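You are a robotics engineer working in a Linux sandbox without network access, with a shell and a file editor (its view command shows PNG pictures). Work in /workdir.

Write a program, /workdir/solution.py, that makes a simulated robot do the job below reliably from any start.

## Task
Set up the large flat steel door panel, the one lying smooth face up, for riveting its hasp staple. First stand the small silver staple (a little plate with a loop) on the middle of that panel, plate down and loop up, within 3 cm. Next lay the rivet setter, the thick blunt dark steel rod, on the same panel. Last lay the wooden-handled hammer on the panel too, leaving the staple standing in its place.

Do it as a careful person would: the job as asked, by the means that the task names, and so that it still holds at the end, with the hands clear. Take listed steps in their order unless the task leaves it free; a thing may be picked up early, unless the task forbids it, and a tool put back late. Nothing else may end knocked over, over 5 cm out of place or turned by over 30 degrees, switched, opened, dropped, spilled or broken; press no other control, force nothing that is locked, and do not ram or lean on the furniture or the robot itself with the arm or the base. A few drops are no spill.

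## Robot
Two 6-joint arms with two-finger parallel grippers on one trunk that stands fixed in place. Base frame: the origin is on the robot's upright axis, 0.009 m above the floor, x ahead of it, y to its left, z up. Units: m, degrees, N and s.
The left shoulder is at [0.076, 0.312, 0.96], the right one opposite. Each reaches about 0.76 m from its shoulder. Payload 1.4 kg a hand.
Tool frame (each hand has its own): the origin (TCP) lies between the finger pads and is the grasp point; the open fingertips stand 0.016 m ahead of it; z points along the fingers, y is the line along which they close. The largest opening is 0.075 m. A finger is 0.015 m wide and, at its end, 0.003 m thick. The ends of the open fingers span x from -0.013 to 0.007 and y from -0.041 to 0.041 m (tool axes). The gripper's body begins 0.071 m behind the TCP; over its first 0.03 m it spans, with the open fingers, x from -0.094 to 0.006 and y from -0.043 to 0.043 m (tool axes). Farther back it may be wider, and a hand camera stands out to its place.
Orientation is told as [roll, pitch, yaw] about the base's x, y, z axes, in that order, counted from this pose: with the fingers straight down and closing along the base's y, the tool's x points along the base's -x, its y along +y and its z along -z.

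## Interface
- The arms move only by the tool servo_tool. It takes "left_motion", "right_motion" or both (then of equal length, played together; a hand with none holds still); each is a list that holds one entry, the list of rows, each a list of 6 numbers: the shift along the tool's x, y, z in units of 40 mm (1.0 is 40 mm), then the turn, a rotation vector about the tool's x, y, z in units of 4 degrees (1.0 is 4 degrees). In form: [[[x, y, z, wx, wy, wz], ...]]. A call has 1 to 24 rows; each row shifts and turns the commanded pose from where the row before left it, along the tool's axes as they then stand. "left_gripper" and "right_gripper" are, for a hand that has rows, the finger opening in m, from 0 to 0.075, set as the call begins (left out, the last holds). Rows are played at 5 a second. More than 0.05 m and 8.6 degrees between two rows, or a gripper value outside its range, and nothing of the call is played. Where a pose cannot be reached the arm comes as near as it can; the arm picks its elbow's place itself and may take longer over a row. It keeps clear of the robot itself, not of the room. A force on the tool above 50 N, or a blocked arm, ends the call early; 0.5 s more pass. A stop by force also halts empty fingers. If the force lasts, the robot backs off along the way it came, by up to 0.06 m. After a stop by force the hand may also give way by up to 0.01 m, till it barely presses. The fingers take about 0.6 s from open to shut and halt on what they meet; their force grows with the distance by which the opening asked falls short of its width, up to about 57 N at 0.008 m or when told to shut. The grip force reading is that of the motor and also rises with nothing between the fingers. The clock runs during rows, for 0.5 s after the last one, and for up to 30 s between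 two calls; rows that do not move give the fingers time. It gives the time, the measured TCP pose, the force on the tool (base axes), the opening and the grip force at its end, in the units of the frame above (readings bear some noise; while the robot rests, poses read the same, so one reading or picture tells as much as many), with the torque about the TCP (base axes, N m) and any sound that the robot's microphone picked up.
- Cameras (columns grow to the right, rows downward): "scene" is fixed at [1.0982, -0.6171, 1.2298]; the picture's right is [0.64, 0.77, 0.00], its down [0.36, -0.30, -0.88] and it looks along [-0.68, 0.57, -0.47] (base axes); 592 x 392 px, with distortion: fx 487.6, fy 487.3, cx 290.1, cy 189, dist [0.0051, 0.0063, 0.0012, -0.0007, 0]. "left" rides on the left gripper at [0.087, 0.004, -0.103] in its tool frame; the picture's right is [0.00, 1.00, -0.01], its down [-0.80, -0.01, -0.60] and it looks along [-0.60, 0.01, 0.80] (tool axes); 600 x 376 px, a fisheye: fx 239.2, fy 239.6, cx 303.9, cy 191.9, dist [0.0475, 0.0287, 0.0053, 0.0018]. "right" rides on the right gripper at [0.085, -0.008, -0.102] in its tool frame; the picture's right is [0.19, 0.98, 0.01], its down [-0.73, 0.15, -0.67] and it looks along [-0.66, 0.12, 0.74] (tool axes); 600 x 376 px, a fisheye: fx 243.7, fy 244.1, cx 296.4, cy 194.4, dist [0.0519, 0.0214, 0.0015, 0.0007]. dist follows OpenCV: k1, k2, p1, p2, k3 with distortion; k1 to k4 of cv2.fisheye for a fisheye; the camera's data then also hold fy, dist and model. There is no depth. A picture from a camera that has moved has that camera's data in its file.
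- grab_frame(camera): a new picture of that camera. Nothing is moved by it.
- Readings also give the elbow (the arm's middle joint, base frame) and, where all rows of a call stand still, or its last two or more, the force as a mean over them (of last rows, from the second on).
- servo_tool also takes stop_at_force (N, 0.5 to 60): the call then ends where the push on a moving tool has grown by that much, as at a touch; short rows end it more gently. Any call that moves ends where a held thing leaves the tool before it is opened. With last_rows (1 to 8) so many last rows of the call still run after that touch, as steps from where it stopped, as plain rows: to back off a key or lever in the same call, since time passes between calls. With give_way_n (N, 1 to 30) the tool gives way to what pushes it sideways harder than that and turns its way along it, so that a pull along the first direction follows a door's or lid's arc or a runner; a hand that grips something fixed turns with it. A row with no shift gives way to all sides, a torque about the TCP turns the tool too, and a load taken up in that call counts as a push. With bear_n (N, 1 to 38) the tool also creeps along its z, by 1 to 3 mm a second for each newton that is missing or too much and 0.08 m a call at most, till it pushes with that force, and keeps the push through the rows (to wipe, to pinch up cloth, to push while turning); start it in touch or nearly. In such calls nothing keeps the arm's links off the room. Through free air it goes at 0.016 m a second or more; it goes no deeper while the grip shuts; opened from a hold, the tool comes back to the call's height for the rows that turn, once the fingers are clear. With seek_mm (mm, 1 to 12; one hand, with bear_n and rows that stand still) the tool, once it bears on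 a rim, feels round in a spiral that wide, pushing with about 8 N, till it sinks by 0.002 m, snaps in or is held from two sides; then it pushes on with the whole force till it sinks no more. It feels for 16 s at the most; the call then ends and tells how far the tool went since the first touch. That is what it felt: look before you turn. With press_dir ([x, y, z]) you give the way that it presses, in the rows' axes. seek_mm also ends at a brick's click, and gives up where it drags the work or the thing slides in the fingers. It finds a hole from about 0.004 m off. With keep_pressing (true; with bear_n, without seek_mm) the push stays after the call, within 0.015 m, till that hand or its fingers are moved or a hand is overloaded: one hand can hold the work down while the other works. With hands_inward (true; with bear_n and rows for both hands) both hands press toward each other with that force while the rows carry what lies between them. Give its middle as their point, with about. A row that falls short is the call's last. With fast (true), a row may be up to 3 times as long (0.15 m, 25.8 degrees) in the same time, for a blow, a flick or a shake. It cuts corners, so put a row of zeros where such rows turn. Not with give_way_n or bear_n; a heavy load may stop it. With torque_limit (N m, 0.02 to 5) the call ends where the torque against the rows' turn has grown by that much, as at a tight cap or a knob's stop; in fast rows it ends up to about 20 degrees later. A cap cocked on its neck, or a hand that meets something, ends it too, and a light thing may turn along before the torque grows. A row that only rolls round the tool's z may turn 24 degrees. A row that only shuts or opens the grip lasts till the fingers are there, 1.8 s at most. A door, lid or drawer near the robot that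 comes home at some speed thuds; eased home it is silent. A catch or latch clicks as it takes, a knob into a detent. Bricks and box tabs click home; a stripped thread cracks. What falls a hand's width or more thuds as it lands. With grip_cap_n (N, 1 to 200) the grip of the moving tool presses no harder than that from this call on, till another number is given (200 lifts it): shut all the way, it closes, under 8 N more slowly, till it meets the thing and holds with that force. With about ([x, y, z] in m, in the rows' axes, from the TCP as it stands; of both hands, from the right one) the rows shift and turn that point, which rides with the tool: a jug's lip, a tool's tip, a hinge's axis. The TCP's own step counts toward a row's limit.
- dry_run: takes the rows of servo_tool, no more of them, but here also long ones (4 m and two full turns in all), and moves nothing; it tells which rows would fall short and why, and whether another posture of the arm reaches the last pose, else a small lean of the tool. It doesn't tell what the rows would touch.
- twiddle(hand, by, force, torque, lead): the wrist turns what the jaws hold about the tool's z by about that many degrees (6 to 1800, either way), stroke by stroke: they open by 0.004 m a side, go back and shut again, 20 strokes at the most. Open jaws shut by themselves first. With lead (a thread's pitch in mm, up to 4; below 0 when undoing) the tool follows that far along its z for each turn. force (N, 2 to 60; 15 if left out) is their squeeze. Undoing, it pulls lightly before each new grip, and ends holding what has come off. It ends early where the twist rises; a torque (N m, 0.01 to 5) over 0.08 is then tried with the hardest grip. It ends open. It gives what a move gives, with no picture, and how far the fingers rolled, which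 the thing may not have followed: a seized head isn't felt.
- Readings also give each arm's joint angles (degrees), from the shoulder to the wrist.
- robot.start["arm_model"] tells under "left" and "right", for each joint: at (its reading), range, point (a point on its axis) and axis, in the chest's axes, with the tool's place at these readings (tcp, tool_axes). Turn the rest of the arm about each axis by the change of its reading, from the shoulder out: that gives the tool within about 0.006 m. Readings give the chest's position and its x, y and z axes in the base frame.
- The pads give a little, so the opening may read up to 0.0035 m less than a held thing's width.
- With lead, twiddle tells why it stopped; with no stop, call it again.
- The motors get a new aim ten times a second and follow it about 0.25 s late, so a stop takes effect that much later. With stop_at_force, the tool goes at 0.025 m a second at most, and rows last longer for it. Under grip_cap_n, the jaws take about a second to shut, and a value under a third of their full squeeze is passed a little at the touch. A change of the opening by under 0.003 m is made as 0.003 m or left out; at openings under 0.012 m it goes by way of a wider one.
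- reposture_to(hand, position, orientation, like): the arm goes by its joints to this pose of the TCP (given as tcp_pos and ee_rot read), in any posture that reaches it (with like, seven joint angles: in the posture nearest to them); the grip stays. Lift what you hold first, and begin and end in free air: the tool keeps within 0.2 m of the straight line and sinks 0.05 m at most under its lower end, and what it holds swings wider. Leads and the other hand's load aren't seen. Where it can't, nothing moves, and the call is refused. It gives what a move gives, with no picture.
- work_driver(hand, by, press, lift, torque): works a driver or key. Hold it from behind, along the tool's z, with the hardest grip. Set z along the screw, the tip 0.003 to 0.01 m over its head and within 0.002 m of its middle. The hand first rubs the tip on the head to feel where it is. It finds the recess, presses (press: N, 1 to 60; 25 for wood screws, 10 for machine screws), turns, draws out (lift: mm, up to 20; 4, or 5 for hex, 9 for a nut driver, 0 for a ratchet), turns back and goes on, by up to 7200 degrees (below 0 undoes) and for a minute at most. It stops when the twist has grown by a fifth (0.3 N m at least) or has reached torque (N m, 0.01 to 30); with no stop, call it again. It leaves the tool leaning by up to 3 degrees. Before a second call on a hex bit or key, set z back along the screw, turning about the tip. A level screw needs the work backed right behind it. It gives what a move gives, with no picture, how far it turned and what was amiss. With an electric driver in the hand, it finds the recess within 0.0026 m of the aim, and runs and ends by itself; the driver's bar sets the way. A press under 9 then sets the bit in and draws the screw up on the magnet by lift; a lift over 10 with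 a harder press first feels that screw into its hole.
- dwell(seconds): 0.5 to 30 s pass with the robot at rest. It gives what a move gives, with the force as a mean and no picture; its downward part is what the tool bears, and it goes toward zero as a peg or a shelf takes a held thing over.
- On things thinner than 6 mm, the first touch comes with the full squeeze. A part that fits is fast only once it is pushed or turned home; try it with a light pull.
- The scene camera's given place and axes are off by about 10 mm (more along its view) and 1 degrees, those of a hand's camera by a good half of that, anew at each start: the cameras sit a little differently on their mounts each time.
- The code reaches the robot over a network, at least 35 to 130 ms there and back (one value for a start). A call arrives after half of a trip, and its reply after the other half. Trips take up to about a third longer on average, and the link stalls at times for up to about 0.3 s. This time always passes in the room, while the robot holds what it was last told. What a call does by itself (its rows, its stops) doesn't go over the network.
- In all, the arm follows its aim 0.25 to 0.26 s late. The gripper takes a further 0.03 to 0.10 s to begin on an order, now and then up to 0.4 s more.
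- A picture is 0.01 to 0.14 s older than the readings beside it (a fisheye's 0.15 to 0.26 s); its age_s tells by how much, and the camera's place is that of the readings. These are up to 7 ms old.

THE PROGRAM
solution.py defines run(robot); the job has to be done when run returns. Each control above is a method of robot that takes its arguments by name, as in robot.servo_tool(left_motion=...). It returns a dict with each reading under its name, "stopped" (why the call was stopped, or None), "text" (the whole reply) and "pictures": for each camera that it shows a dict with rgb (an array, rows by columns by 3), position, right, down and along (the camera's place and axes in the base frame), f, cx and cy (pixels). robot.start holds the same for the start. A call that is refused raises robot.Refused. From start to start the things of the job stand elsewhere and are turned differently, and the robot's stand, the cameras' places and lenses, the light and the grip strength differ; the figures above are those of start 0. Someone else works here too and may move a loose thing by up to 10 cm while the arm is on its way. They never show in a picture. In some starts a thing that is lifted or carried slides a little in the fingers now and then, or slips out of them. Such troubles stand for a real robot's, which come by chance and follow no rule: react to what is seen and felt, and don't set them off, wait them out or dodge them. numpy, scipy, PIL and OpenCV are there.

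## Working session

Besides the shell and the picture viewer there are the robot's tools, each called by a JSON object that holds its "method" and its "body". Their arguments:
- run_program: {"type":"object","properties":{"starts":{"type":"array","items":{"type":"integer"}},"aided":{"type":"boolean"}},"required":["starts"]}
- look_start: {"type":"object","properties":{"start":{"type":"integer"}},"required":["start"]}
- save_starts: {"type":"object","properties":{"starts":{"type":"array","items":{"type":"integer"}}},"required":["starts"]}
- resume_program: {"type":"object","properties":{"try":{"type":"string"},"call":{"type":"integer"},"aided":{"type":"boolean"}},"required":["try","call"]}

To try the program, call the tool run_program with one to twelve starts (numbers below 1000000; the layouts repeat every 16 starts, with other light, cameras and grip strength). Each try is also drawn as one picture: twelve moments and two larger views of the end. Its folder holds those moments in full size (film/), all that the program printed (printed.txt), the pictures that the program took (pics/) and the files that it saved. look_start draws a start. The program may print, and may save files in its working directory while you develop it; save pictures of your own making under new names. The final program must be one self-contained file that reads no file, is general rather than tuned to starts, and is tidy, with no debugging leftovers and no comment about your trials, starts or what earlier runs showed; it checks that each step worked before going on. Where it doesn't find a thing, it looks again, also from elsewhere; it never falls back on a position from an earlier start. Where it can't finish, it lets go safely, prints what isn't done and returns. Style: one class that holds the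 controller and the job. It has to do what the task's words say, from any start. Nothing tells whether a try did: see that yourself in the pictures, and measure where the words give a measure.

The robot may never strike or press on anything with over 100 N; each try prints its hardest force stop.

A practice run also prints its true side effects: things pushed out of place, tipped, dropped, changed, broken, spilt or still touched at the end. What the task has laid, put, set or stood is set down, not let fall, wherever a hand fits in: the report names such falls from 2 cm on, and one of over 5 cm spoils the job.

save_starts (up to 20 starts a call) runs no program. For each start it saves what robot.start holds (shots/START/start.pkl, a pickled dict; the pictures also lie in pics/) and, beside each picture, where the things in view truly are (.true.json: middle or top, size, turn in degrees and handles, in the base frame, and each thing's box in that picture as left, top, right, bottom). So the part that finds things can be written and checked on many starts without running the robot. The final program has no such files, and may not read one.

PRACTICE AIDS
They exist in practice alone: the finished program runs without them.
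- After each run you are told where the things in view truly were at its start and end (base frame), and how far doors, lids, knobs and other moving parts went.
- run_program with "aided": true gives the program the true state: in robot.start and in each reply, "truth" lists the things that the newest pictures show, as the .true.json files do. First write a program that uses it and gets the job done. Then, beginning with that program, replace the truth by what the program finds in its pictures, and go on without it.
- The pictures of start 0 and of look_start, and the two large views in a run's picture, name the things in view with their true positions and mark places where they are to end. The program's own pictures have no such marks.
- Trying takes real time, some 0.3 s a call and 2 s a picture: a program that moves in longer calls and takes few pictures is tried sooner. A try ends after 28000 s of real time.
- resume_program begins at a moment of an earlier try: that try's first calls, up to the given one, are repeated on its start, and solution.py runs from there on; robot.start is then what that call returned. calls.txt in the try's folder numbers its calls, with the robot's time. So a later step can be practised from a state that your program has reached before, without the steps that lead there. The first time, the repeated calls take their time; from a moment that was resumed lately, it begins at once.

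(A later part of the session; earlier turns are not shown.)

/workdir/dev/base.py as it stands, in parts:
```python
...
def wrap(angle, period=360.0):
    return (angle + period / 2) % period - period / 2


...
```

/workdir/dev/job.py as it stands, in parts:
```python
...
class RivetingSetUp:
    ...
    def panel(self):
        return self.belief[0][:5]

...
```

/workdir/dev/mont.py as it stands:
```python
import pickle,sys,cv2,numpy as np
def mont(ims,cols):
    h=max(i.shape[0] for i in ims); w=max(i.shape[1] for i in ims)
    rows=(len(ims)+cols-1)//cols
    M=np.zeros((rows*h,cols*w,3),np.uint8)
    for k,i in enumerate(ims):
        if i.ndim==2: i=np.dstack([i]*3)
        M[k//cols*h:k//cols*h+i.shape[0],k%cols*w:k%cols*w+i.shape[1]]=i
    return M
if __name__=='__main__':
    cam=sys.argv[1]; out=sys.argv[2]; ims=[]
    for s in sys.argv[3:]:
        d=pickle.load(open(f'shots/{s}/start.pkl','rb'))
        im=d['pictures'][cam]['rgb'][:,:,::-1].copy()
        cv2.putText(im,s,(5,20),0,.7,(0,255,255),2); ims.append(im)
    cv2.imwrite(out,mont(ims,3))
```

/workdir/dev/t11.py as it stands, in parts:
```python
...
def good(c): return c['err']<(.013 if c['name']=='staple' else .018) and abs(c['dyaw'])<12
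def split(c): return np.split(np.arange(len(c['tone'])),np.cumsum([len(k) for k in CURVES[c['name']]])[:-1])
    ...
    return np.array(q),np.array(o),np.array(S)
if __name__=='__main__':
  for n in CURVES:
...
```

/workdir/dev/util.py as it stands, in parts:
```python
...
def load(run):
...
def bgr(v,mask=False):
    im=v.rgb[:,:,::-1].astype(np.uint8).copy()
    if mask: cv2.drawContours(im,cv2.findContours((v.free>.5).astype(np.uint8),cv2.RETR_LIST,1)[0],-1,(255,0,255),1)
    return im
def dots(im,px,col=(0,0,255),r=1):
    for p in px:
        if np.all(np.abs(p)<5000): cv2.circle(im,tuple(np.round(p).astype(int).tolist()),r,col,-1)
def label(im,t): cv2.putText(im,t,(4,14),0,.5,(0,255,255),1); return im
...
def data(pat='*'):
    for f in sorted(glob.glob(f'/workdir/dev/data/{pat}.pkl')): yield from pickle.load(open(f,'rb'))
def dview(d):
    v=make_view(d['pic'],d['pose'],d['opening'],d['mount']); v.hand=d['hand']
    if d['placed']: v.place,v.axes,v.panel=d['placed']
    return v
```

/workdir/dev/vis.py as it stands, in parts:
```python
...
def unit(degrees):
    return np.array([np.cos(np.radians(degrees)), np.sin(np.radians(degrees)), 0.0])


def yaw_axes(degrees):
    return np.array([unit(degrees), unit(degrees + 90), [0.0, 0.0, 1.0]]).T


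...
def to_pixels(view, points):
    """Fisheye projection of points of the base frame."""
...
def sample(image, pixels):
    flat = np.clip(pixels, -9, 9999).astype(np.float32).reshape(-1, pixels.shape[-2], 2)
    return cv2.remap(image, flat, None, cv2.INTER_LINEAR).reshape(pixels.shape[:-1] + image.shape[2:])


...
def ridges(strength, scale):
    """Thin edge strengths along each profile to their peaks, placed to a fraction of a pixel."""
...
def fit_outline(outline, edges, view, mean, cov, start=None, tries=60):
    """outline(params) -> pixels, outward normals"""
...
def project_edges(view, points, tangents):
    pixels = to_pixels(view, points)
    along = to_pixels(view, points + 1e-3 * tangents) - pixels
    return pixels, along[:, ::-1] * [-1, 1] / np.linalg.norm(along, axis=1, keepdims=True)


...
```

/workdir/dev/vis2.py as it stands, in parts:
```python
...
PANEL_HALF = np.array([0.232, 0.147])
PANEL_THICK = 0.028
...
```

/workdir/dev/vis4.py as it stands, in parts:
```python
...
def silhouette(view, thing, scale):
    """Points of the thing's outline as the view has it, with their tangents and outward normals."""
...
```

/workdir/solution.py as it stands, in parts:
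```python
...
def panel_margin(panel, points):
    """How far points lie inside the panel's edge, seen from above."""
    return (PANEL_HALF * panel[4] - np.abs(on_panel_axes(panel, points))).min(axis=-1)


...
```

```bash
cd /workdir/dev && cat > t12.py <<'E'
from t11 import *
D={(d['run'],d['i']):d for d in data()}
def crop(c,txt='',size=150,draw=True):
    v=dview(D[c['run'],c['i']]); th=c['thing']; px=to_pixels(v,silhouette(v,th,th.scale)[0]); ctr=to_pixels(v,th.origin)
    half={'staple':.03,'setter':.07,'hammer':.13}[c['name']]*240/np.linalg.norm(c['ray']); z=size/2/half
    im=cv2.warpAffine(bgr(v),np.array([[z,0,size/2-z*ctr[0]],[0,z,size/2-z*ctr[1]]]),(size,size))
    if draw: dots(im,(px-ctr)*z+size/2,r=0)
    cv2.putText(im,txt,(2,11),0,.38,(0,255,255),1); return im
if __name__=='__main__':
  for n,groups in (('setter',[(0,1),(2,3)]),('hammer',[(0,1,2,3,4,5,6),(7,8),(9,10),(11,12)])):
    T=[c for c in C if c['name']==n and '_' in c['tag'] and c['rank']==6 and good(c) and not c['onpanel']]
    for g in groups:
        P=[]
        for c in T:
            ix=np.concatenate([split(c)[k] for k in g]); ix=ix[c['free'][ix].all(1)]
            if len(ix)>5: p=c['tone'][ix].astype('f4').mean(0); P.append(p-p[-1])
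        print(n,g,len(P)); P=np.array(P)[:,::3]*100
        for ch in range(3): print('  ',np.median(P[...,ch],0).round().astype(int),P[...,ch].std(0)[[2,6,10]].round())
  ims=[]
  X=[c for c in C if c['name']=='staple']
  for c in X:
    if c['rank']==6 and np.linalg.norm(c['ray'])<.45 and c['free'][:,24].mean()>.5 and abs(c['dyaw'])<45 and not any(good(e) and e['rank']<6 for e in X if (e['run'],e['i'])==(c['run'],c['i'])): ims.append(crop(c,f"{c['run'][9:]} {c['i']} {c['tag']}",draw=False))
  cv2.imwrite('a.png',mont(ims,8))
E
python t12.py
```

```text
setter (0, 1) 106
   [-10   4  31  36  26  15  -3 -26 -28 -17 -13 -12  -9  -7  -5  -2   0] [29. 29. 10.]
   [18 20 22 22 21 19 17 14  6  1 -1 -1 -1 -1  0  0  0] [6. 5. 2.]
   [-5 -7 -9 -8 -7 -7 -5 -4 -2  0  1  1  1  0  0  0  0] [4. 3. 1.]
setter (2, 3) 106
   [-13 -20 -25 -32 -38 -39 -41 -40 -33 -20 -18 -14  -9  -5  -3  -1   0] [18. 18. 13.]
   [22 22 21 19 18 16 15 12  9  6  3  2  1  0  0  0  0] [7. 7. 6.]
   [-9 -8 -8 -7 -6 -6 -5 -4 -3 -2 -1 -1  0  0  0  0  0] [4. 4. 4.]
hammer (0, 1, 2, 3, 4, 5, 6) 110
   [-20 -23 -26 -30 -34 -38 -39 -37 -28 -22 -16 -13 -10  -6  -4  -2   0] [22. 17.  7.]
   [ 3  2  1  1  0  0 -1 -1 -1  0  0  0  0  0  0  0  0] [6. 5. 1.]
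   [0 0 0 0 1 1 1 1 1 0 0 0 0 0 0 0 0] [3. 3. 1.]
hammer (7, 8) 109
   [ 17  16  17  17  16  15  10   2  -6 -13 -13 -11  -8  -6  -4  -2   0] [15. 17.  5.]
   [-21 -22 -22 -21 -20 -18 -19 -19 -11  -3   0   0   0   0   0   0   0] [10. 10.  1.]
   [11 11 11 11 10 10 10 10  6  2  0  0  0  0  0  0  0] [6. 5. 1.]
hammer (9, 10) 73
   [ -2  -2  -2  -2  -2  -3  -5 -12 -16 -17 -15 -12  -8  -6  -4  -2   0] [17. 18.  6.]
   [-17 -18 -18 -17 -16 -16 -18 -19 -12  -2   0   0   0   0   0   0   0] [10. 10.  2.]
   [10 10 10  9  9 10 10 10  6  1  0  0  0  0  0  0  0] [5. 5. 1.]
hammer (11, 12) 3
   [ -1  -1   0  -5 -12 -19 -27 -34 -35 -28 -22 -17 -12  -7  -4  -2   0] [11. 14. 15.]
   [ 0  0 -2 -4 -5 -6 -7 -8 -7 -4 -1  0  0  0  0  0  0] [ 5. 12.  1.]
   [0 0 0 0 0 0 0 0 0 0 0 0 0 0 0 0 0] [6. 8. 1.]
```

View /workdir/dev/a.png

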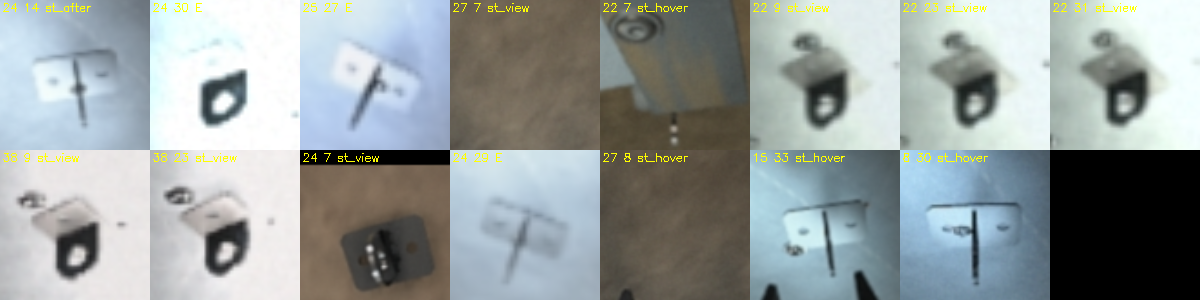

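```bash
cd /workdir/dev && mkdir -p old && cp vis3.py vis4.py t10.py t11.py t12.py old/
cat > vis3.py <<'E'
from vis2 import *

UP = np.array([0.0, 0.0, 1.0])


def both_sides(start, end, count):
    line = np.linspace(start, end, count)
    return [line, line[::-1]]


def and_opposite(curve):
    return [curve, curve * [-1, -1, 1, 1]]


def arc(centre, first, second, degrees, count):
    angles = np.radians(np.linspace(*degrees, count))[:, None]
    return centre + np.cos(angles) * np.r_[first, 0] + np.sin(angles) * np.r_[second, 0]


def part(curves, looks, inside, outside):
    """A part of a thing, given in mm. Its curves run counter-clockwise from above (x, y, z, radius of the rounding);
    each of its looks is a way in which its tone may differ from the ground's, probed so far inside and outside."""
    return SimpleNamespace(curves=[c / 1000 for c in curves], looks=np.float32(looks), inside=inside / 1000, outside=outside / 1000)


PLATE = part(and_opposite(np.linspace((10.5, 9.9, 1, 0), (-10.5, 9.9, 1, 0), 8)) + and_opposite(np.linspace((13.6, -7, 1, 0), (13.6, 7, 1, 0), 6)),
             [(-7, 7, -7), (7, 7, -7), (0, 14, -14)], 2, 2.5)
LOOP = part([arc((0, 0, 12.3, 1.2), (0, 5.8, 0), (0, 0, 5.8), span, 5) for span in ((-40, 35), (52, 128), (145, 220))],
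            [(-5, 0, 0)], 1.2, 2.5)
SHANK = part(both_sides((-29, 0, 13.5, 11.6), (29, 0, 13.5, 11.6), 12) + and_opposite(np.linspace((33, -6, 13.5, 11), (33, 6, 13.5, 11), 4)),
             [(-1, 6, -6), (-4, 0, 0)], 3, 6)
HEAD = part(both_sides((0, 13, 14, 12.5), (0, 40, 14, 12.5), 5) + both_sides((0, -40, 14, 12.5), (0, -13, 14, 12.5), 5)
            + and_opposite(np.linspace((6, 34, 14, 12), (-6, 34, 14, 12), 3)), [(-6, 2, -2)], 4, 6)
HANDLE = part(both_sides((-70, 0, 13, 9.4), (-22, 0, 14, 8.6), 7) + both_sides((-150, 0, 11, 11.5), (-80, 0, 12, 9.8), 7),
              [(0, -8, 8), (-4, -4, 4)], 4, 5)
SHAPES = {"staple": (PLATE, LOOP), "setter": (SHANK,), "hammer": (HEAD, HANDLE)}
# Steps of the search for each thing: in place, and in turn.
SEARCH = {"staple": (0.002, np.arange(0, 180, 15)), "setter": (0.003, np.arange(0, 180, 7.5)), "hammer": (0.004, np.arange(0, 360, 4))}


def make_thing(name, origin, yaw):
    return SimpleNamespace(name=name, origin=np.asarray(origin, float), yaw=yaw, axes=yaw_axes(yaw))


def on_panel_axes(panel, points):
    return ((points - panel[:3]) @ yaw_axes(panel[3]))[..., :2]


def panel_margin(panel, points):
    """How far points lie inside the panel's edge, seen from above."""
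    return (PANEL_HALF * panel[4] - np.abs(on_panel_axes(panel, points))).min(axis=-1)


def surface_height(panel, points):
    return panel[2] - PANEL_THICK * panel[4] * (panel_margin(panel, points) < 0)


def in_sight(view, panel, points):
    """Whether points are in the picture and hidden neither by the hand nor by the panel."""
    rays = points - view.place
    crossing = view.place + rays * (panel[2] - view.place[2]) / np.minimum(rays[..., 2:], -1e-3)
    hidden = (points[..., 2] < panel[2] - 0.006) & (panel_margin(panel, crossing) > 0)
    return (sample(view.free, to_pixels(view, points)) > 0.99) & ~hidden


def silhouette(view, thing, curves, scale):
    """Points of the curves as the view has them, with their tangents and outward normals."""
    model = np.vstack(curves) * scale
    points = model[:, :3] @ thing.axes.T + thing.origin
    tangents = np.vstack([np.gradient(c[:, :3], axis=0) for c in curves]) @ thing.axes.T
    normals = np.cross(points - view.place, tangents)
    normals /= np.linalg.norm(normals, axis=1, keepdims=True)
    return points + model[:, 3:] * normals, tangents, normals


def thing_guesses(name, view, panel, centre, radius, count):
    """The places round the centre where the picture has the most of the thing's contrasts: x, y and yaw."""
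    step, yaws = SEARCH[name]
    half = int(radius / step)
    rim = int((max(np.linalg.norm(c, axis=1).max() for p in SHAPES[name] for c in p.curves) + 0.015) * panel[4] / step)
    y, x = np.mgrid[-half - rim:half + rim + 1, -half - rim:half + rim + 1] * step
    ground = np.dstack([x + centre[0], y + centre[1], 0 * x])
    ground[..., 2] = surface_height(panel, ground)

    @lru_cache(None)
    def layer(level):
        points = ground + level * step * UP
        return np.where(in_sight(view, panel, points)[..., None], sample(view.tone, to_pixels(view, points)), np.float32("nan"))

    @lru_cache(None)
    def channel(level, look):
        return layer(level) @ np.float32(look)

    def probe(offset, look):
        i, j, level = np.round(offset / step).astype(int) + [rim, rim, 0]
        return channel(level, look)[j:j + 2 * half + 1, i:i + 2 * half + 1]

    def contrast(thing, piece, curve, look):
        points, _, normals = silhouette(view, thing, [curve], panel[4])
        steps = (probe(p - piece.inside * n, look) - probe(p + piece.outside * n, look) for p, n in zip(points - thing.origin, normals))
        return np.log(0.25 + np.maximum(sum(np.clip(cv2.patchNaNs(s, 0.25), -1, 1) for s in steps) / len(curve), -0.1))

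    scores = []
    for yaw in yaws:
        thing = make_thing(name, ground[half + rim, half + rim], yaw)
        parts = [np.max([np.mean([contrast(thing, piece, c, tuple(look)) for c in piece.curves], axis=0) for look in piece.looks], axis=0)
                 for piece in SHAPES[name]]
        scores.append(np.exp(parts).mean(axis=0) if name == "staple" else np.exp(np.mean(parts, axis=0)))
    best, turn, spots = np.max(scores, axis=0), np.argmax(scores, axis=0), ground[rim:-rim, rim:-rim, :2]
    guesses = []
    while len(guesses) < count and best.max() > 0:
        at = np.unravel_index(np.argmax(best), best.shape)
        guesses.append((best[at] - 0.25, np.r_[spots[at], yaws[turn[at]]]))
        best[np.linalg.norm(spots - spots[at], axis=2) < 6 * step] = 0
    return guesses


def thing_edges(step):
    light, blue, red = np.moveaxis(step, -1, 0)
    return ridges(np.sqrt(np.maximum(-light, 0.4 * light) ** 2 + 4 * blue ** 2 + 4 * red ** 2), 0.08)


def fit_thing(name, view, panel, guess):
    height = surface_height(panel, np.r_[guess[:2], 0])
    curves = [c for piece in SHAPES[name] for c in piece.curves]

    def outline(p):
        return project_edges(view, *silhouette(view, make_thing(name, (*p[:2], height), p[2]), curves, p[3])[:2])

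    step, yaws = SEARCH[name]
    fit = fit_outline(outline, thing_edges, view, np.r_[guess, panel[4]], np.diag([step, step, yaws[1] / 2, 0.025]) ** 2, tries=40)
    thing = make_thing(name, (*fit.params[:2], height), fit.params[2])
    thing.scale, thing.match = fit.params[3], fit.match
    return thing
E
rm vis4.py; cat > t10.py <<'E'
from util import *
out=[]; t0=time.time(); names=sys.argv[2:] or list(SHAPES)
for d in list(data())[int(sys.argv[1])::2]:
    tag=d['tag']
    if not d['placed'] or tag[-4:] in('down','held') or tag.endswith('_over'): continue
    v=dview(d); P=v.panel
    for n in names:
        if n not in d['things']: continue
        T=d['things'][n]['pose']
        if '_' in tag:
            if tag[:2]!=n[:2]: continue
            ctr,rad=T[:2]+[.0107,-.0151],.15
        elif tag in 'SBE': ctr,rad=np.array([.5,.36 if d['hand']=='left' else -.36]),.38
        else: continue
        G=thing_guesses(n,v,P,ctr,rad,6)
        for rank,(s,g) in enumerate(G+[(0,T)]):
            th=fit_thing(n,v,P,g)
            out.append(dict(run=d['run'],i=d['i'],tag=tag,name=n,rank=rank,prop=s,guess=g,thing=th,vis=in_sight(v,P,silhouette(v,th,SHAPES[n][0].curves,P[4])[0]).mean(),err=np.linalg.norm(th.origin[:2]-T[:2]),dyaw=wrap(th.yaw-T[2],360 if n=='hammer' else 180),ray=th.origin-v.place,onpanel=panel_margin(P,th.origin)>0,tilt=d['things'][n]['tilt'],hand=d['hand'],panel=P))
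for n in names: pickle.dump([c for c in out if c['name']==n],open(f'cues_{n}{sys.argv[1]}.pkl','wb'))
print(len(out),time.time()-t0)
E
cat > t11.py <<'E'
from util import *
import collections
C=[c for f in sorted(glob.glob('cues_*.pkl')) for c in pickle.load(open(f,'rb'))]
D={(d['run'],d['i']):d for d in data()}
def good(c): return c['err']<(.012 if c['name']=='staple' else .016) and abs(c['dyaw'])<12
def groups(n,close=None):
    G=collections.defaultdict(list)
    for c in C:
        if c['name']==n and close in (None,'_' in c['tag']): G[c['run'],c['i']].append(c)
    return list(G.values())
def present(g): return g[-1]['vis']>.7 and np.linalg.norm(g[-1]['ray'])<.47
def crop(c,txt='',size=150,draw=True):
    v=dview(D[c['run'],c['i']]); th=c['thing']; px=to_pixels(v,silhouette(v,th,[k for p in SHAPES[c['name']] for k in p.curves],th.scale)[0]); ctr=to_pixels(v,th.origin)
    half={'staple':.033,'setter':.08,'hammer':.13}[c['name']]*240/np.linalg.norm(c['ray']); z=size/2/half
    im=cv2.warpAffine(bgr(v),np.array([[z,0,size/2-z*ctr[0]],[0,z,size/2-z*ctr[1]]]),(size,size))
    if draw: dots(im,(px-ctr)*z+size/2,r=1)
    cv2.putText(im,f"{c['run'][2]}.{c['run'][9:]} {c['i']} {c['tag'][-5:]} {txt}",(2,11),0,.38,(0,255,255),1); return im
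if __name__=='__main__':
  ims=[]
  for n in SHAPES:
    for close in (True,False):
        G=[g for g in groups(n,close) if present(g)]
        ranks=[min([c['rank'] for c in g if good(c)]+[7]) for g in G]
        pos=[g[r]['prop'] for g,r in zip(G,ranks) if r<6]; neg=[max([c['prop'] for c in g[:6] if c['err']>.03]+[0]) for g in groups(n,close)]
        print(n,close,len(G),np.bincount(ranks),'pos',np.percentile(pos,[1,5,20,50]),'neg',np.percentile(neg,[50,80,95,99]))
        for g,r in zip(G,ranks):
            if r>0 and close: ims+=[crop(g[0],'%.2f'%g[0]['prop']),crop(g[-1],'T')]
  cv2.imwrite('a.png',mont(ims[:60],10))
E
rm cues[01].pkl; export OMP_NUM_THREADS=1; timeout 570 python t10.py 0 & timeout 570 python t10.py 1; wait; python t11.py
```

```text
Traceback (most recent call last):
  File "/workdir/dev/t10.py", line 15, in <module>
    G=thing_guesses(n,v,P,ctr,rad,6)
  File "/workdir/dev/vis3.py", line 85, in thing_guesses
    @lru_cache(None)
     ^^^^^^^^^
NameError: name 'lru_cache' is not defined
Traceback (most recent call last):
  File "/workdir/dev/t10.py", line 15, in <module>
    G=thing_guesses(n,v,P,ctr,rad,6)
  File "/workdir/dev/vis3.py", line 85, in thing_guesses
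    @lru_cache(None)
     ^^^^^^^^^
NameError: name 'lru_cache' is not defined
Traceback (most recent call last):
  File "/workdir/dev/t11.py", line 25, in <module>
    print(n,close,len(G),np.bincount(ranks),'pos',np.percentile(pos,[1,5,20,50]),'neg',np.percentile(neg,[50,80,95,99]))
                                                  ~~~~~~~~~~~~~^^^^^^^^^^^^^^^^^
IndexError: index -1 is out of bounds for axis 0 with size 0
```

View /workdir/dev/a.png

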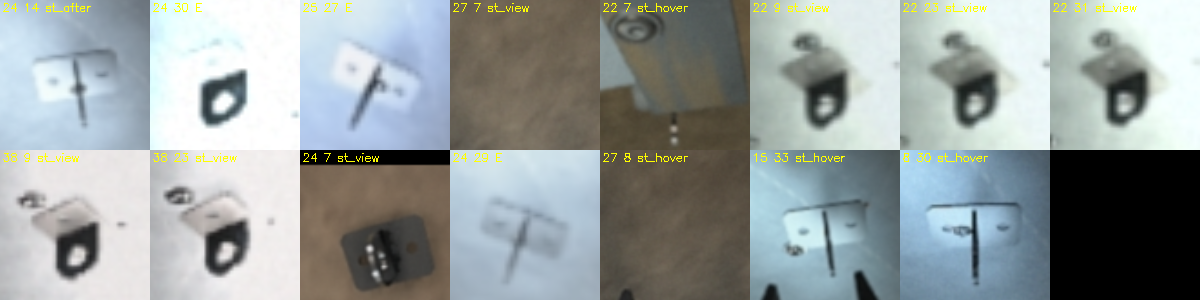

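```bash
cd /workdir/dev && sed -i '1i from functools import lru_cache' vis3.py && export OMP_NUM_THREADS=1; timeout 570 python t10.py 0 & timeout 570 python t10.py 1; wait; python t11.py 2>&1 | tail -8
```

```text
2779 157.57880473136902
2814 159.76476669311523
staple True 154 [75 19  4  1  3  1 51] pos [0.559 0.629 0.712 0.842] neg [0.735 0.82  0.876 0.902]
staple False 57 [19  4  1  0  0  1 32] pos [0.738 0.745 0.785 0.88 ] neg [0.862 0.959 0.995 1.   ]
setter True 149 [137   5   1   2   1   0   3] pos [0.673 0.743 0.803 0.914] neg [0.693 0.759 0.831 0.908]
setter False 59 [22  8  1  0  2  0 26] pos [0.799 0.865 0.908 0.959] neg [0.933 0.986 1.    1.   ]
hammer True 107 [54 17  8  2  1  2 23] pos [0.456 0.511 0.557 0.703] neg [0.557 0.616 0.694 0.723]
hammer False 43 [13  4  5  4  0  0 17] pos [0.575 0.618 0.658 0.78 ] neg [0.674 0.722 0.782 0.834]
```

View /workdir/dev/a.png

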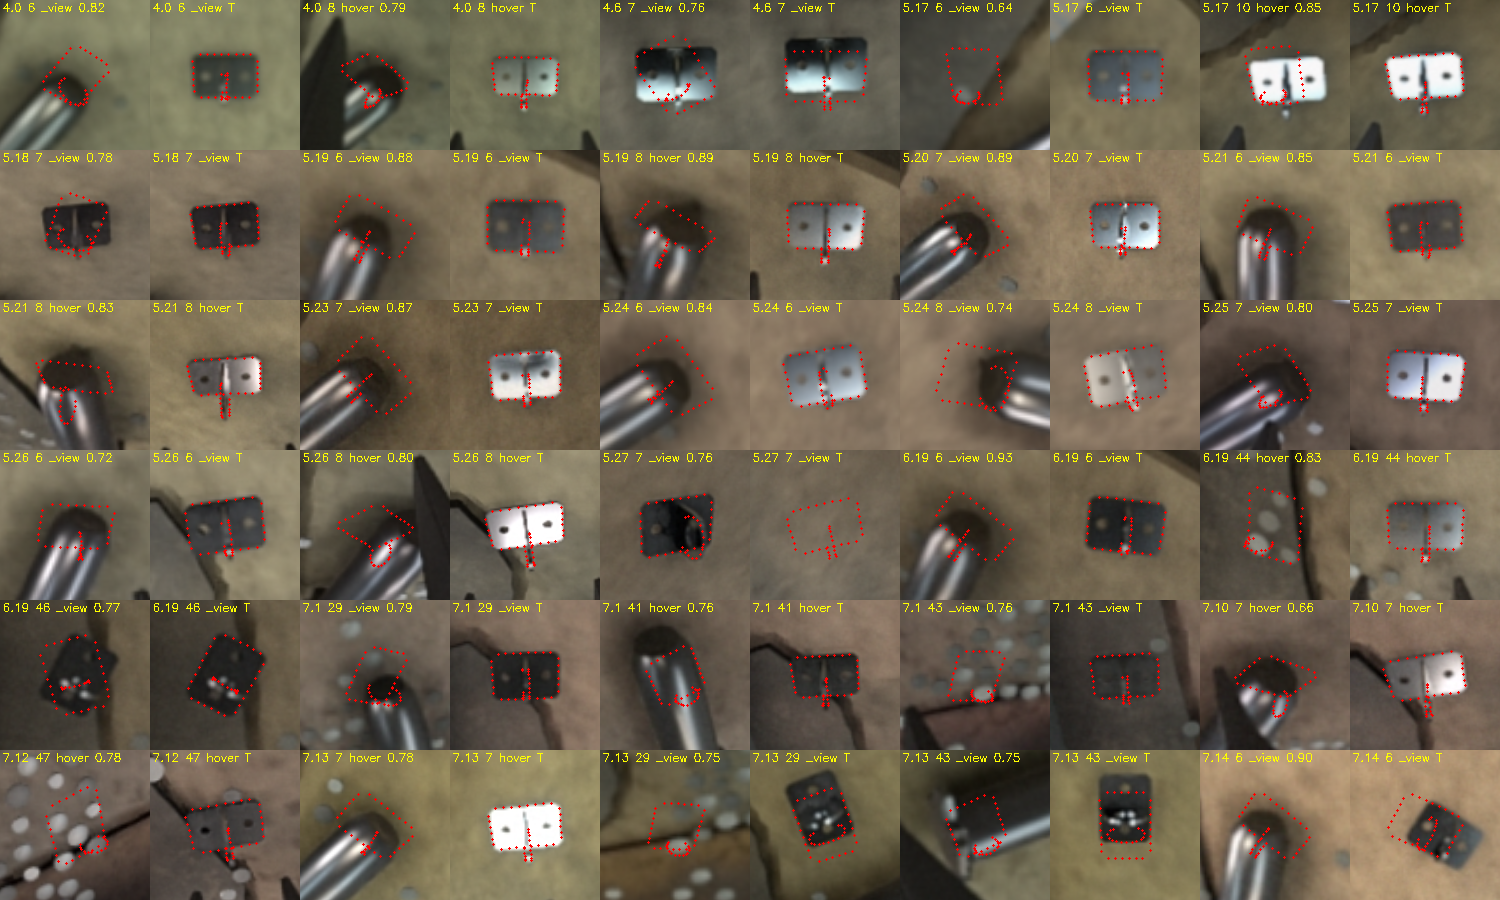

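```bash
cd /workdir/dev && python - <<'E'
s=open('vis3.py').read()
a=s.index("    @lru_cache(None)\n    def layer"); b=s.index("    best, turn, spots")
s=s[:a]+'''    @lru_cache(None)
    def layer(level):
        points = ground + level * step * UP
        rays = view.place - points
        seen = in_sight(view, panel, points) & (rays[..., 2] > 0.36 * np.linalg.norm(rays, axis=2))
        return np.where(seen[..., None], sample(view.tone, to_pixels(view, points)), np.float32("nan"))

    @lru_cache(None)
    def channels(level, look):
        tone = layer(level) @ np.float32(look)
        return tone, cv2.GaussianBlur(np.hypot(*np.gradient(tone)), (3, 3), 0) * np.float32(KAPPA / step)

    def probe(offset, look, channel=0):
        i, j, level = np.round(offset / step).astype(int) + [rim, rim, 0]
        return channels(level, look)[channel][j:j + 2 * half + 1, i:i + 2 * half + 1]

    def contrast(thing, piece, curve, look):
        points, _, normals = silhouette(view, thing, [curve], panel[4])
        steps = ((probe(p - piece.inside * n, look) - probe(p + piece.outside * n, look)) / (FLOOR + probe(p + (piece.outside + 2 * step) * n, look, 1))
                 for p, n in zip(points - thing.origin, normals))
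        return np.log(0.15 + sum(np.clip(cv2.patchNaNs(s, 0.4), 0, 1) ** 2 for s in steps) / len(curve))

    scores = []
    for yaw in yaws:
        thing = make_thing(name, ground[half + rim, half + rim], yaw)
        parts = [np.max([np.mean([contrast(thing, piece, c, tuple(look)) for c in piece.curves], axis=0) for look in piece.looks], axis=0)
                 for piece in SHAPES[name]]
        scores.append(np.exp(np.where(panel_margin(panel, ground[rim:-rim, rim:-rim]) > 0.02, np.mean(parts, axis=0), parts[0])) if name == "staple" else np.exp(np.mean(parts, axis=0)))
'''+s[b:]
s=s.replace("best[at] - 0.25","best[at] - 0.15").replace('UP = np','KAPPA, FLOOR = 0.012, 0.7\nUP = np',1)
open('vis3.py','w').write(s)
E
cat > t13.py <<'E'
from t11 import *
import vis3
from multiprocessing import Pool
def one(a):
    g,cfg=a; exec(cfg,vars(vis3)); c=g[-1]; d=D[c['run'],c['i']]; n=c['name']; v=dview(d); T=d['things'][n]['pose']
    ctr,rad=(T[:2]+[.0107,-.0151],.15) if '_' in d['tag'] else (np.array([.5,.36 if d['hand']=='left' else -.36]),.38)
    G=thing_guesses(n,v,v.panel,ctr,rad,8); e=[np.linalg.norm(x[:2]-T[:2]) for s,x in G]
    r=[k for k,(s,x) in enumerate(G) if e[k]<.016 and abs(wrap(x[2]-T[2],360 if n=='hammer' else 180))<16]
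    return (r[0],G[r[0]][0]) if r else (8+(min(e)<.016),0), max([s for (s,x),k in zip(G,e) if k>.03]+[0])
if __name__=='__main__':
  for cfg in sys.argv[2:]:
    print(cfg)
    for n in sys.argv[1].split(','):
      for close in (True,False):
        G=[g for g in groups(n,close) if present(g) and not(g[0]['run']=='005_start27' and g[0]['i'] in(7,8))][::2 if close else 1]
        with Pool(2) as p: R=p.map(one,[(g,cfg) for g in G])
        print(' ',n,close,np.bincount([r[0][0] for r in R],minlength=10),'pos',np.percentile([r[0][1] for r in R if r[0][1]],[2,10,50]),'neg',np.percentile([r[1] for r in R],[50,90,98]))
E
export OMP_NUM_THREADS=1; time python t13.py staple,setter,hammer "KAPPA=.012" "KAPPA=.025;FLOOR=.3"
```

```text
KAPPA=.012
  staple True [68  0  0  1  0  0  0  0  0  7] pos [0.384 0.44  0.977] neg [0.467 0.55  0.579]
  staple False [33  0  1  1  0  0  1  0 20  1] pos [0.638 0.735 0.955] neg [0.713 0.845 0.909]multiprocessing.pool.RemoteTraceback: 
"""
Traceback (most recent call last):
  File "/workdir/dev/t13.py", line 7, in one
    G=thing_guesses(n,v,v.panel,ctr,rad,8); e=[np.linalg.norm(x[:2]-T[:2]) for s,x in G]
  File "/workdir/dev/vis3.py", line 112, in thing_guesses
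    parts = [np.max([np.mean([contrast(thing, piece, c, tuple(look)) for c in piece.curves], axis=0) for look in piece.looks], axis=0)
                              ~~~~~~~~^^^^^^^^^^^^^^^^^^^^^^^^^^^^^^
  File "/workdir/dev/vis3.py", line 107, in contrast
    return np.log(0.15 + sum(np.clip(cv2.patchNaNs(s, 0.4), 0, 1) ** 2 for s in steps) / len(curve))
                         ~~~^^^^^^^^^^^^^^^^^^^^^^^^^^^^^^^^^^^^^^^^^^^^^^^^^^^^^^^^^^
  File "/workdir/dev/vis3.py", line 107, in <genexpr>
    return np.log(0.15 + sum(np.clip(cv2.patchNaNs(s, 0.4), 0, 1) ** 2 for s in steps) / len(curve))
                                                                                ^^^^^
  File "/workdir/dev/vis3.py", line 105, in <genexpr>
    steps = ((probe(p - piece.inside * n, look) - probe(p + piece.outside * n, look)) / (FLOOR + probe(p + (piece.outside + 2 * step) * n, look, 1))
             ~~~~~~~~~~~~~~~~~~~~~~~~~~~~~~~~~~~~~~~~~~~~~~~~~~~~~~~~~~~~~~~~~~~~~~~~~^~~~~~~~~~~~~~~~~~~~~~~~~~~~~~~~~~~~~~~~~~~~~~~~~~~~~~~~~~~~~~
ValueError: operands could not be broadcast together with shapes (101,101) (101,0) 
"""

The above exception was the direct cause of the following exception:

Traceback (most recent call last):
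  File "/workdir/dev/t13.py", line 16, in <module>
    with Pool(2) as p: R=p.map(one,[(g,cfg) for g in G])
                         ~~~~~^^^^^^^^^^^^^^^^^^^^^^^^^^
ValueError: operands could not be broadcast together with shapes (101,101) (101,0) 

real	0m42.902s
user	1m12.613s
sys	0m4.992s
```

```bash
cd /workdir/dev && sed -i 's/+ 0.015) \* panel\[4\] \/ step)/+ 0.02) * panel[4] \/ step) + 2/' vis3.py && python - <<'E'
s=open('t11.py').read()
s=s.replace("and np.linalg.norm(g[-1]['ray'])<.47","and np.linalg.norm(g[-1]['ray'])<.47 and ('_' in g[0]['tag'] or g[-1]['thing'].origin[1]*(1 if g[0]['hand']=='left' else -1)>0)")
open('t11.py','w').write(s)
E
export OMP_NUM_THREADS=1; time python t13.py staple,setter,hammer "KAPPA=.012" "KAPPA=.025;FLOOR=.3" 2>&1 | tail -20
```

```text
KAPPA=.012
  staple True [68  0  0  1  0  0  0  0  0  7] pos [0.384 0.44  0.977] neg [0.467 0.55  0.579]
  staple False [33  0  1  1  0  0  1  0 11  1] pos [0.638 0.735 0.955] neg [0.708 0.827 0.854]
  setter True [70  2  2  0  0  0  0  0  1  0] pos [0.443 0.556 0.7  ] neg [0.451 0.562 0.633]
  setter False [26  6  0  4  2  1  1  2 12  0] pos [0.529 0.567 0.709] neg [0.704 0.947 0.971]
  hammer True [35  6  2  1  0  2  0  0  6  2] pos [0.326 0.375 0.594] neg [0.405 0.478 0.521]
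  hammer False [24  4  1  0  1  1  0  0 12  0] pos [0.413 0.461 0.679] neg [0.473 0.514 0.543]
KAPPA=.025;FLOOR=.3
  staple True [63  3  0  1  0  0  0  1  0  8] pos [0.265 0.357 0.932] neg [0.377 0.483 0.54 ]
  staple False [33  2  0  0  1  0  1  0 11  0] pos [0.522 0.596 0.801] neg [0.587 0.732 0.77 ]
  setter True [67  3  1  1  0  0  1  0  1  1] pos [0.412 0.48  0.588] neg [0.416 0.521 0.564]
  setter False [20  4  3  4  3  2  1  1 16  0] pos [0.464 0.516 0.647] neg [0.637 0.934 0.946]
  hammer True [37  3  3  1  0  0  1  0  8  1] pos [0.296 0.316 0.55 ] neg [0.359 0.416 0.434]
  hammer False [28  3  0  0  0  1  0  1 10  0] pos [0.327 0.413 0.633] neg [0.404 0.433 0.468]
real	2m40.865s
user	4m49.342s
sys	0m15.276s
```

```bash
cd /workdir/dev && cat > t14.py <<'E'
from t11 import *
ims=[]
for n in SHAPES:
    k=0
    for g in [g for g in groups(n,False) if present(g)][::-3]:
        c=g[-1]; d=D[c['run'],c['i']]; v=dview(d); T=d['things'][n]['pose']
        G=thing_guesses(n,v,v.panel,np.array([.5,.36 if d['hand']=='left' else -.36]),.38,5)
        if min(np.linalg.norm(x[:2]-T[:2]) for s,x in G[:3])>.016:
            im=bgr(v)
            for (s,x),col in zip(G+[(0,T)],[(0,0,255)]*5+[(0,255,0)]):
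                th=make_thing(n,(*x[:2],surface_height(v.panel,np.r_[x[:2],0])),x[2]); px=to_pixels(v,silhouette(v,th,[q for p in SHAPES[n] for q in p.curves],v.panel[4])[0]); dots(im,px,col)
            ims.append(label(im,f"{n} {c['run']} {c['i']}")); k+=1
            if k==3: break
cv2.imwrite('a.png',mont(ims,3))
E
OMP_NUM_THREADS=1 python t14.py
```

```text
(no output)
```

View /workdir/dev/a.png

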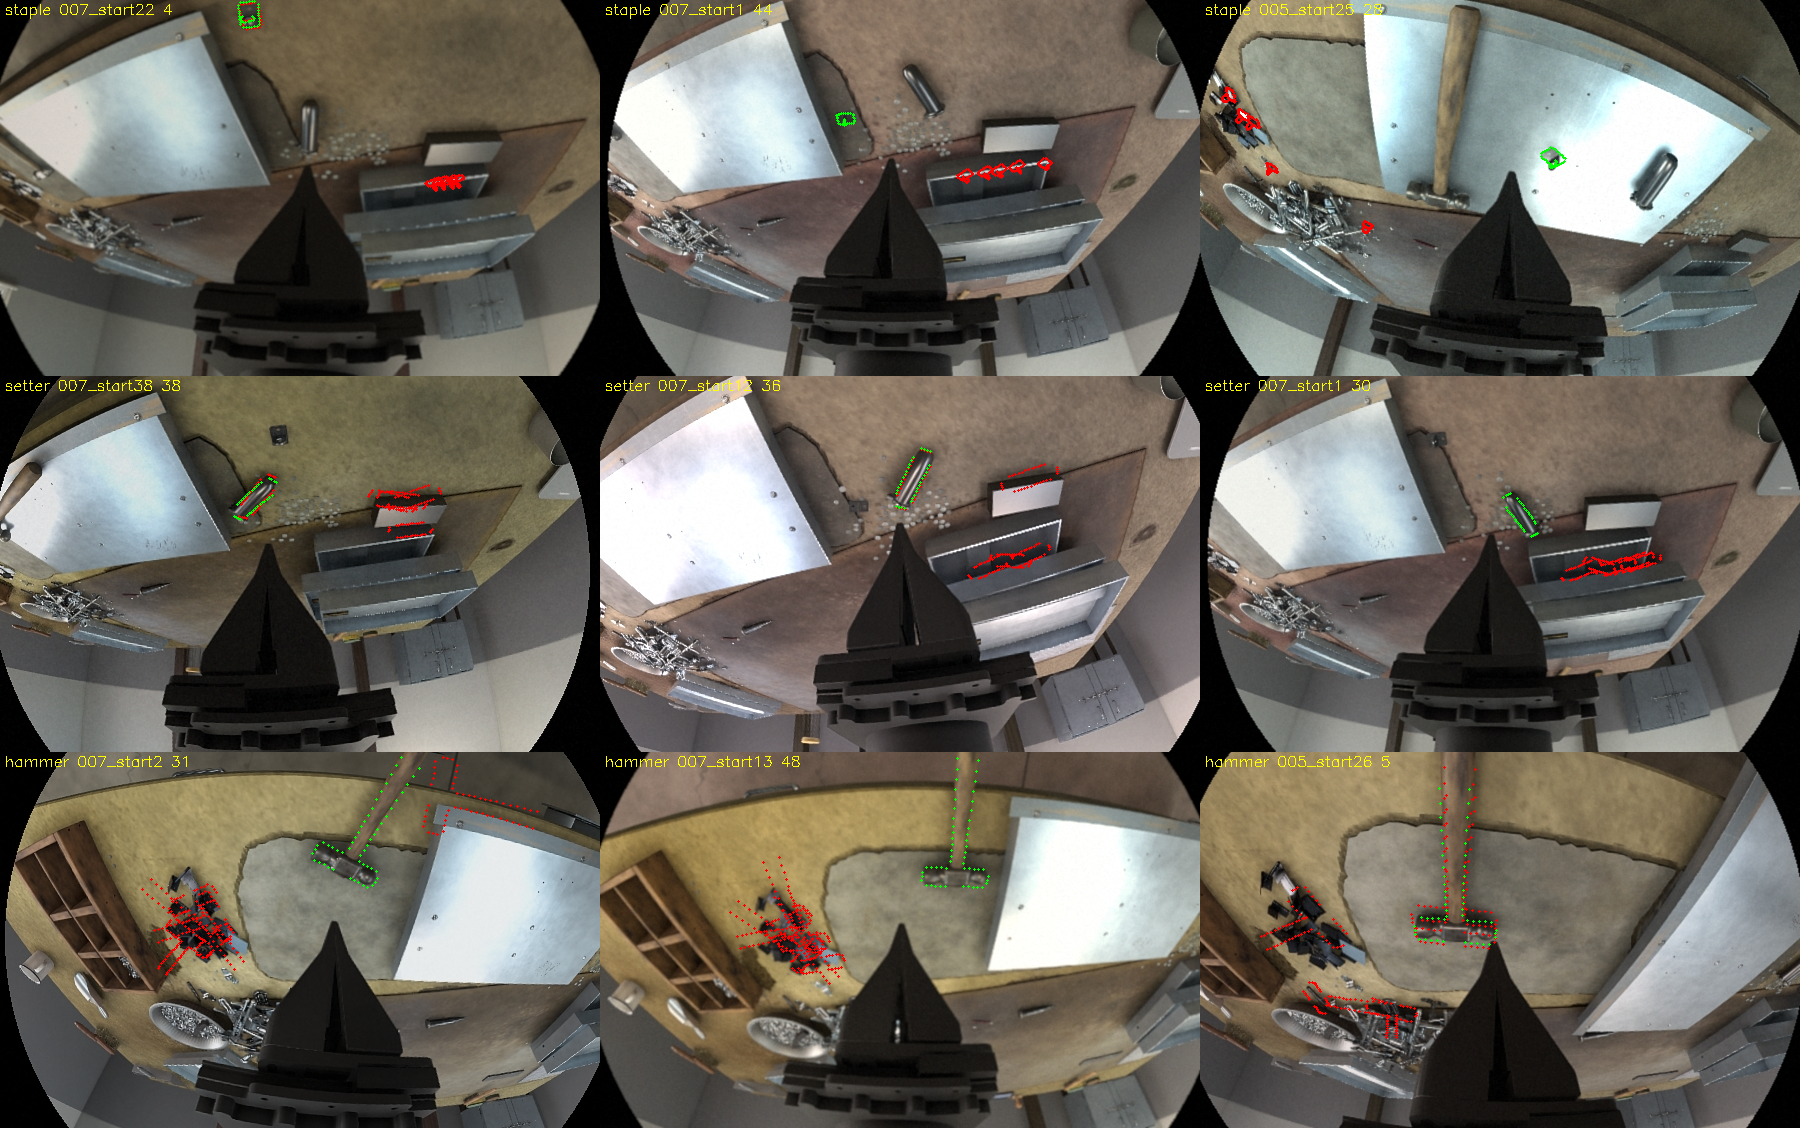

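```bash
cd /workdir/dev && python - <<'E'
s=open('vis3.py').read()
a=s.index("def thing_guesses"); b=s.index("def thing_edges")
s=s[:a]+'''def thing_guesses(name, view, panel, centre, radius, count):
    """The places round the centre where the picture has the most of the thing's edges: x, y and yaw."""
    stride, yaws = SEARCH[name]
    size = max(np.linalg.norm(c, axis=1).max() for p in SHAPES[name] for c in p.curves) * panel[4]
    half, rim = int(radius / CELL), int((size + 0.02) / CELL)
    y, x = np.mgrid[-half - rim:half + rim + 1, -half - rim:half + rim + 1] * CELL
    ground = np.dstack([x + centre[0], y + centre[1], 0 * x])
    ground[..., 2] = surface_height(panel, ground)
    spots = ground[rim:-rim:stride, rim:-rim:stride]

    @lru_cache(None)
    def layer(level):
        points = ground + level * CELL * UP
        return cv2.GaussianBlur(sample(view.tone, to_pixels(view, points)), (0, 0), BLUR), in_sight(view, panel, points)

    @lru_cache(None)
    def slopes(level, look):
        dy, dx = np.gradient(layer(level)[0] @ np.float32(look))
        slope = np.hypot(dx, dy) + np.float32(1e-6)
        return dx / slope, dy / slope, slope ** 2 / (slope ** 2 + FLOOR ** 2 + KAPPA * cv2.blur(slope, (7, 7)) ** 2)

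    @lru_cache(None)
    def edges(level, look, facing):
        dx, dy, strength = slopes(level, look)
        agree = cv2.pow(np.maximum(-float(unit(facing)[0]) * dx - float(unit(facing)[1]) * dy, 0), POWER)
        return np.where(layer(level)[1], cv2.dilate(agree * strength, np.ones((2 * stride - 1,) * 2)), np.float32(UNSEEN))

    def support(thing, curve, look):
        points, _, normals = silhouette(view, thing, [curve], panel[4])
        cells = np.round((points - thing.origin) / CELL).astype(int) + [rim, rim, 0]
        facings = 10 * np.round(np.degrees(np.arctan2(normals[:, 1], normals[:, 0])) / 10)
        total = sum(edges(level, look, facing)[j:j + 2 * half + 1:stride, i:i + 2 * half + 1:stride]
                    for (i, j, level), facing in zip(cells, facings))
        return np.log(0.1 + total / len(curve))

    scores = []
    for yaw in yaws:
        thing = make_thing(name, ground[half + rim, half + rim], yaw)
        parts = [np.max([np.mean([support(thing, c, tuple(look)) for c in piece.curves], axis=0) for look in piece.looks], axis=0)
                 for piece in SHAPES[name]]
        scores.append(np.exp(np.where(panel_margin(panel, spots) > 0.02, np.mean(parts, axis=0), parts[0])) if name == "staple" else np.exp(np.mean(parts, axis=0)))
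    rays = view.place - spots
    best, turn = np.max(scores, axis=0) * (rays[..., 2] > STEEP * np.linalg.norm(rays, axis=2)), np.argmax(scores, axis=0)
    guesses = []
    while len(guesses) < count and best.max() > 0:
        at = np.unravel_index(np.argmax(best), best.shape)
        guesses.append((best[at] - 0.1, np.r_[spots[at][:2], yaws[turn[at]]]))
        best[np.linalg.norm(spots - spots[at], axis=2) < 0.015 * stride] = 0
    return guesses


'''+s[b:]
s=s.replace("KAPPA, FLOOR = 0.012, 0.7","KAPPA, FLOOR, POWER, BLUR, UNSEEN, STEEP, CELL = 0.5, 0.12, 8, 0.6, 0.3, 0.45, 0.002")
s=s.replace('(0.002, np.arange(0, 180, 15)), "setter": (0.003, np.arange(0, 180, 7.5)), "hammer": (0.004,','(1, np.arange(0, 180, 10)), "setter": (2, np.arange(0, 180, 7.5)), "hammer": (2,')
s=s.replace("step, yaws = SEARCH[name]\n    fit","stride, yaws = SEARCH[name]\n    step = stride * CELL\n    fit")
s=s.replace("(0, 5.8, 0), (0, 0, 5.8)","(0, 6.3, 0), (0, 0, 6.3)")
open('vis3.py','w').write(s)
E
export OMP_NUM_THREADS=1; time timeout 570 python t13.py staple,setter,hammer "KAPPA=.5" 2>&1 | tail -20
```

```text
KAPPA=.5
  staple True [59  1  0  0  0  1  0  1 12  2] pos [0.351 0.468 0.752] neg [0.408 0.463 0.502]
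  staple False [38  1  0  0  0  0  0  0  9  0] pos [0.53  0.579 0.699] neg [0.492 0.553 0.565]
  setter True [71  2  0  0  0  0  0  0  2  0] pos [0.505 0.614 0.764] neg [0.492 0.535 0.623]
  setter False [51  3  0  0  0  0  0  0  0  0] pos [0.515 0.577 0.675] neg [0.513 0.59  0.603]
  hammer True [36  3  2  1  1  0  0  0 11  0] pos [0.384 0.44  0.583] neg [0.45  0.508 0.536]
  hammer False [30  1  2  1  0  0  0  0  9  0] pos [0.416 0.478 0.585] neg [0.474 0.523 0.54 ]
real	1m31.286s
user	2m33.458s
sys	0m18.035s
```

```bash
cd /workdir/dev && export OMP_NUM_THREADS=1; time timeout 570 python t13.py staple,setter,hammer "FLOOR=.22;UNSEEN=.2" "FLOOR=.06;UNSEEN=.2;BLUR=.8;POWER=16" "FLOOR=.12;UNSEEN=.2;BLUR=.8;POWER=24;KAPPA=.1" 2>&1 | tail -22
```

```text
FLOOR=.22;UNSEEN=.2
  staple True [68  0  0  0  0  0  0  0  3  5] pos [0.298 0.347 0.74 ] neg [0.352 0.405 0.444]
  staple False [38  1  0  0  0  0  0  1  8  0] pos [0.443 0.56  0.677] neg [0.427 0.501 0.511]
  setter True [72  1  0  0  0  0  0  0  2  0] pos [0.456 0.555 0.692] neg [0.426 0.482 0.56 ]
  setter False [48  3  0  0  0  0  0  0  3  0] pos [0.448 0.496 0.599] neg [0.407 0.502 0.508]
  hammer True [39  2  2  1  1  0  0  0  9  0] pos [0.352 0.377 0.537] neg [0.383 0.437 0.459]
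  hammer False [32  2  2  0  1  1  0  0  5  0] pos [0.342 0.39  0.533] neg [0.406 0.441 0.458]
FLOOR=.06;UNSEEN=.2;BLUR=.8;POWER=16
  staple True [59  2  1  0  0  0  0  0  7  7] pos [0.278 0.333 0.673] neg [0.337 0.386 0.421]
  staple False [38  1  0  0  0  0  0  0  9  0] pos [0.439 0.489 0.605] neg [0.403 0.465 0.479]
  setter True [71  1  0  0  0  0  0  0  2  1] pos [0.479 0.588 0.744] neg [0.47  0.525 0.62 ]
  setter False [50  3  1  0  0  0  0  0  0  0] pos [0.494 0.535 0.692] neg [0.539 0.582 0.61 ]
  hammer True [34  3  3  2  1  0  0  0 11  0] pos [0.36  0.382 0.517] neg [0.41  0.455 0.488]
  hammer False [25  3  2  1  1  0  1  0 10  0] pos [0.358 0.411 0.54 ] neg [0.438 0.478 0.484]
FLOOR=.12;UNSEEN=.2;BLUR=.8;POWER=24;KAPPA=.1
  staple True [60  2  0  0  0  0  0  0  6  8] pos [0.279 0.327 0.695] neg [0.361 0.418 0.453]
  staple False [37  0  0  0  1  0  0  0  9  1] pos [0.475 0.532 0.651] neg [0.44  0.506 0.529]
  setter True [72  0  1  0  0  0  0  0  2  0] pos [0.512 0.609 0.792] neg [0.489 0.544 0.651]
  setter False [53  1  0  0  0  0  0  0  0  0] pos [0.498 0.557 0.728] neg [0.505 0.586 0.609]
  hammer True [34  5  5  0  0  0  1  0  9  0] pos [0.344 0.395 0.553] neg [0.421 0.492 0.505]
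  hammer False [29  3  1  1  0  2  0  0  7  0] pos [0.371 0.434 0.589] neg [0.461 0.496 0.511]
real	4m37.073s
user	7m43.235s
sys	0m57.403s
```

```bash
cd /workdir/dev && sed -i 's/= 0.5, 0.12, 8, 0.6, 0.3, 0.45, 0.002/= 0.3, 0.18, 12, 0.7, 0.2, 0.45, 0.002/' vis3.py && sed -i 's/ctr,rad,6)/ctr,rad,10)/' t10.py && python - <<'E'
s=open('t11.py').read()
s=s.replace("+[7])","+[11])").replace("if r<6","if r<10").replace("g[:6]","g[:10]").replace("if r>0 and close: ims+=[crop(g[0],'%.2f'%g[0]['prop']),crop(g[-1],'T')]","if r>9: ims+=[crop(min(g[:10],key=lambda c:c['err']) if min(c['err'] for c in g[:10])<.02 else g[-1],'N'*int(min(c['err'] for c in g[:10])<.02))]")
open('t11.py','w').write(s)
E
export OMP_NUM_THREADS=1; timeout 570 python t10.py 0 & timeout 570 python t10.py 1; wait; python t11.py 2>&1 | tail -8
```

```text
4367 230.38735842704773
4422 240.47223234176636
staple True 154 [126   1   0   0   0   0   0   1   0   0  26] pos [0.282 0.328 0.574 0.732] neg [0.359 0.399 0.448 0.608]
staple False 48 [38  1  0  0  0  0  0  0  1  0  8] pos [0.375 0.521 0.585 0.671] neg [0.509 0.581 0.63  0.705]
setter True 149 [142   0   1   0   0   0   0   0   0   0   6] pos [0.467 0.504 0.633 0.715] neg [0.444 0.479 0.514 0.599]
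setter False 54 [48  2  0  0  0  0  0  0  0  0  4] pos [0.456 0.515 0.588 0.645] neg [0.527 0.593 0.644 0.705]
hammer True 107 [73  6  2  5  0  1  1  0  0  0 19] pos [0.305 0.349 0.422 0.542] neg [0.403 0.443 0.48  0.505]
hammer False 43 [32  4  0  0  1  1  0  0  0  1  4] pos [0.335 0.357 0.44  0.546] neg [0.409 0.44  0.469 0.489]
```

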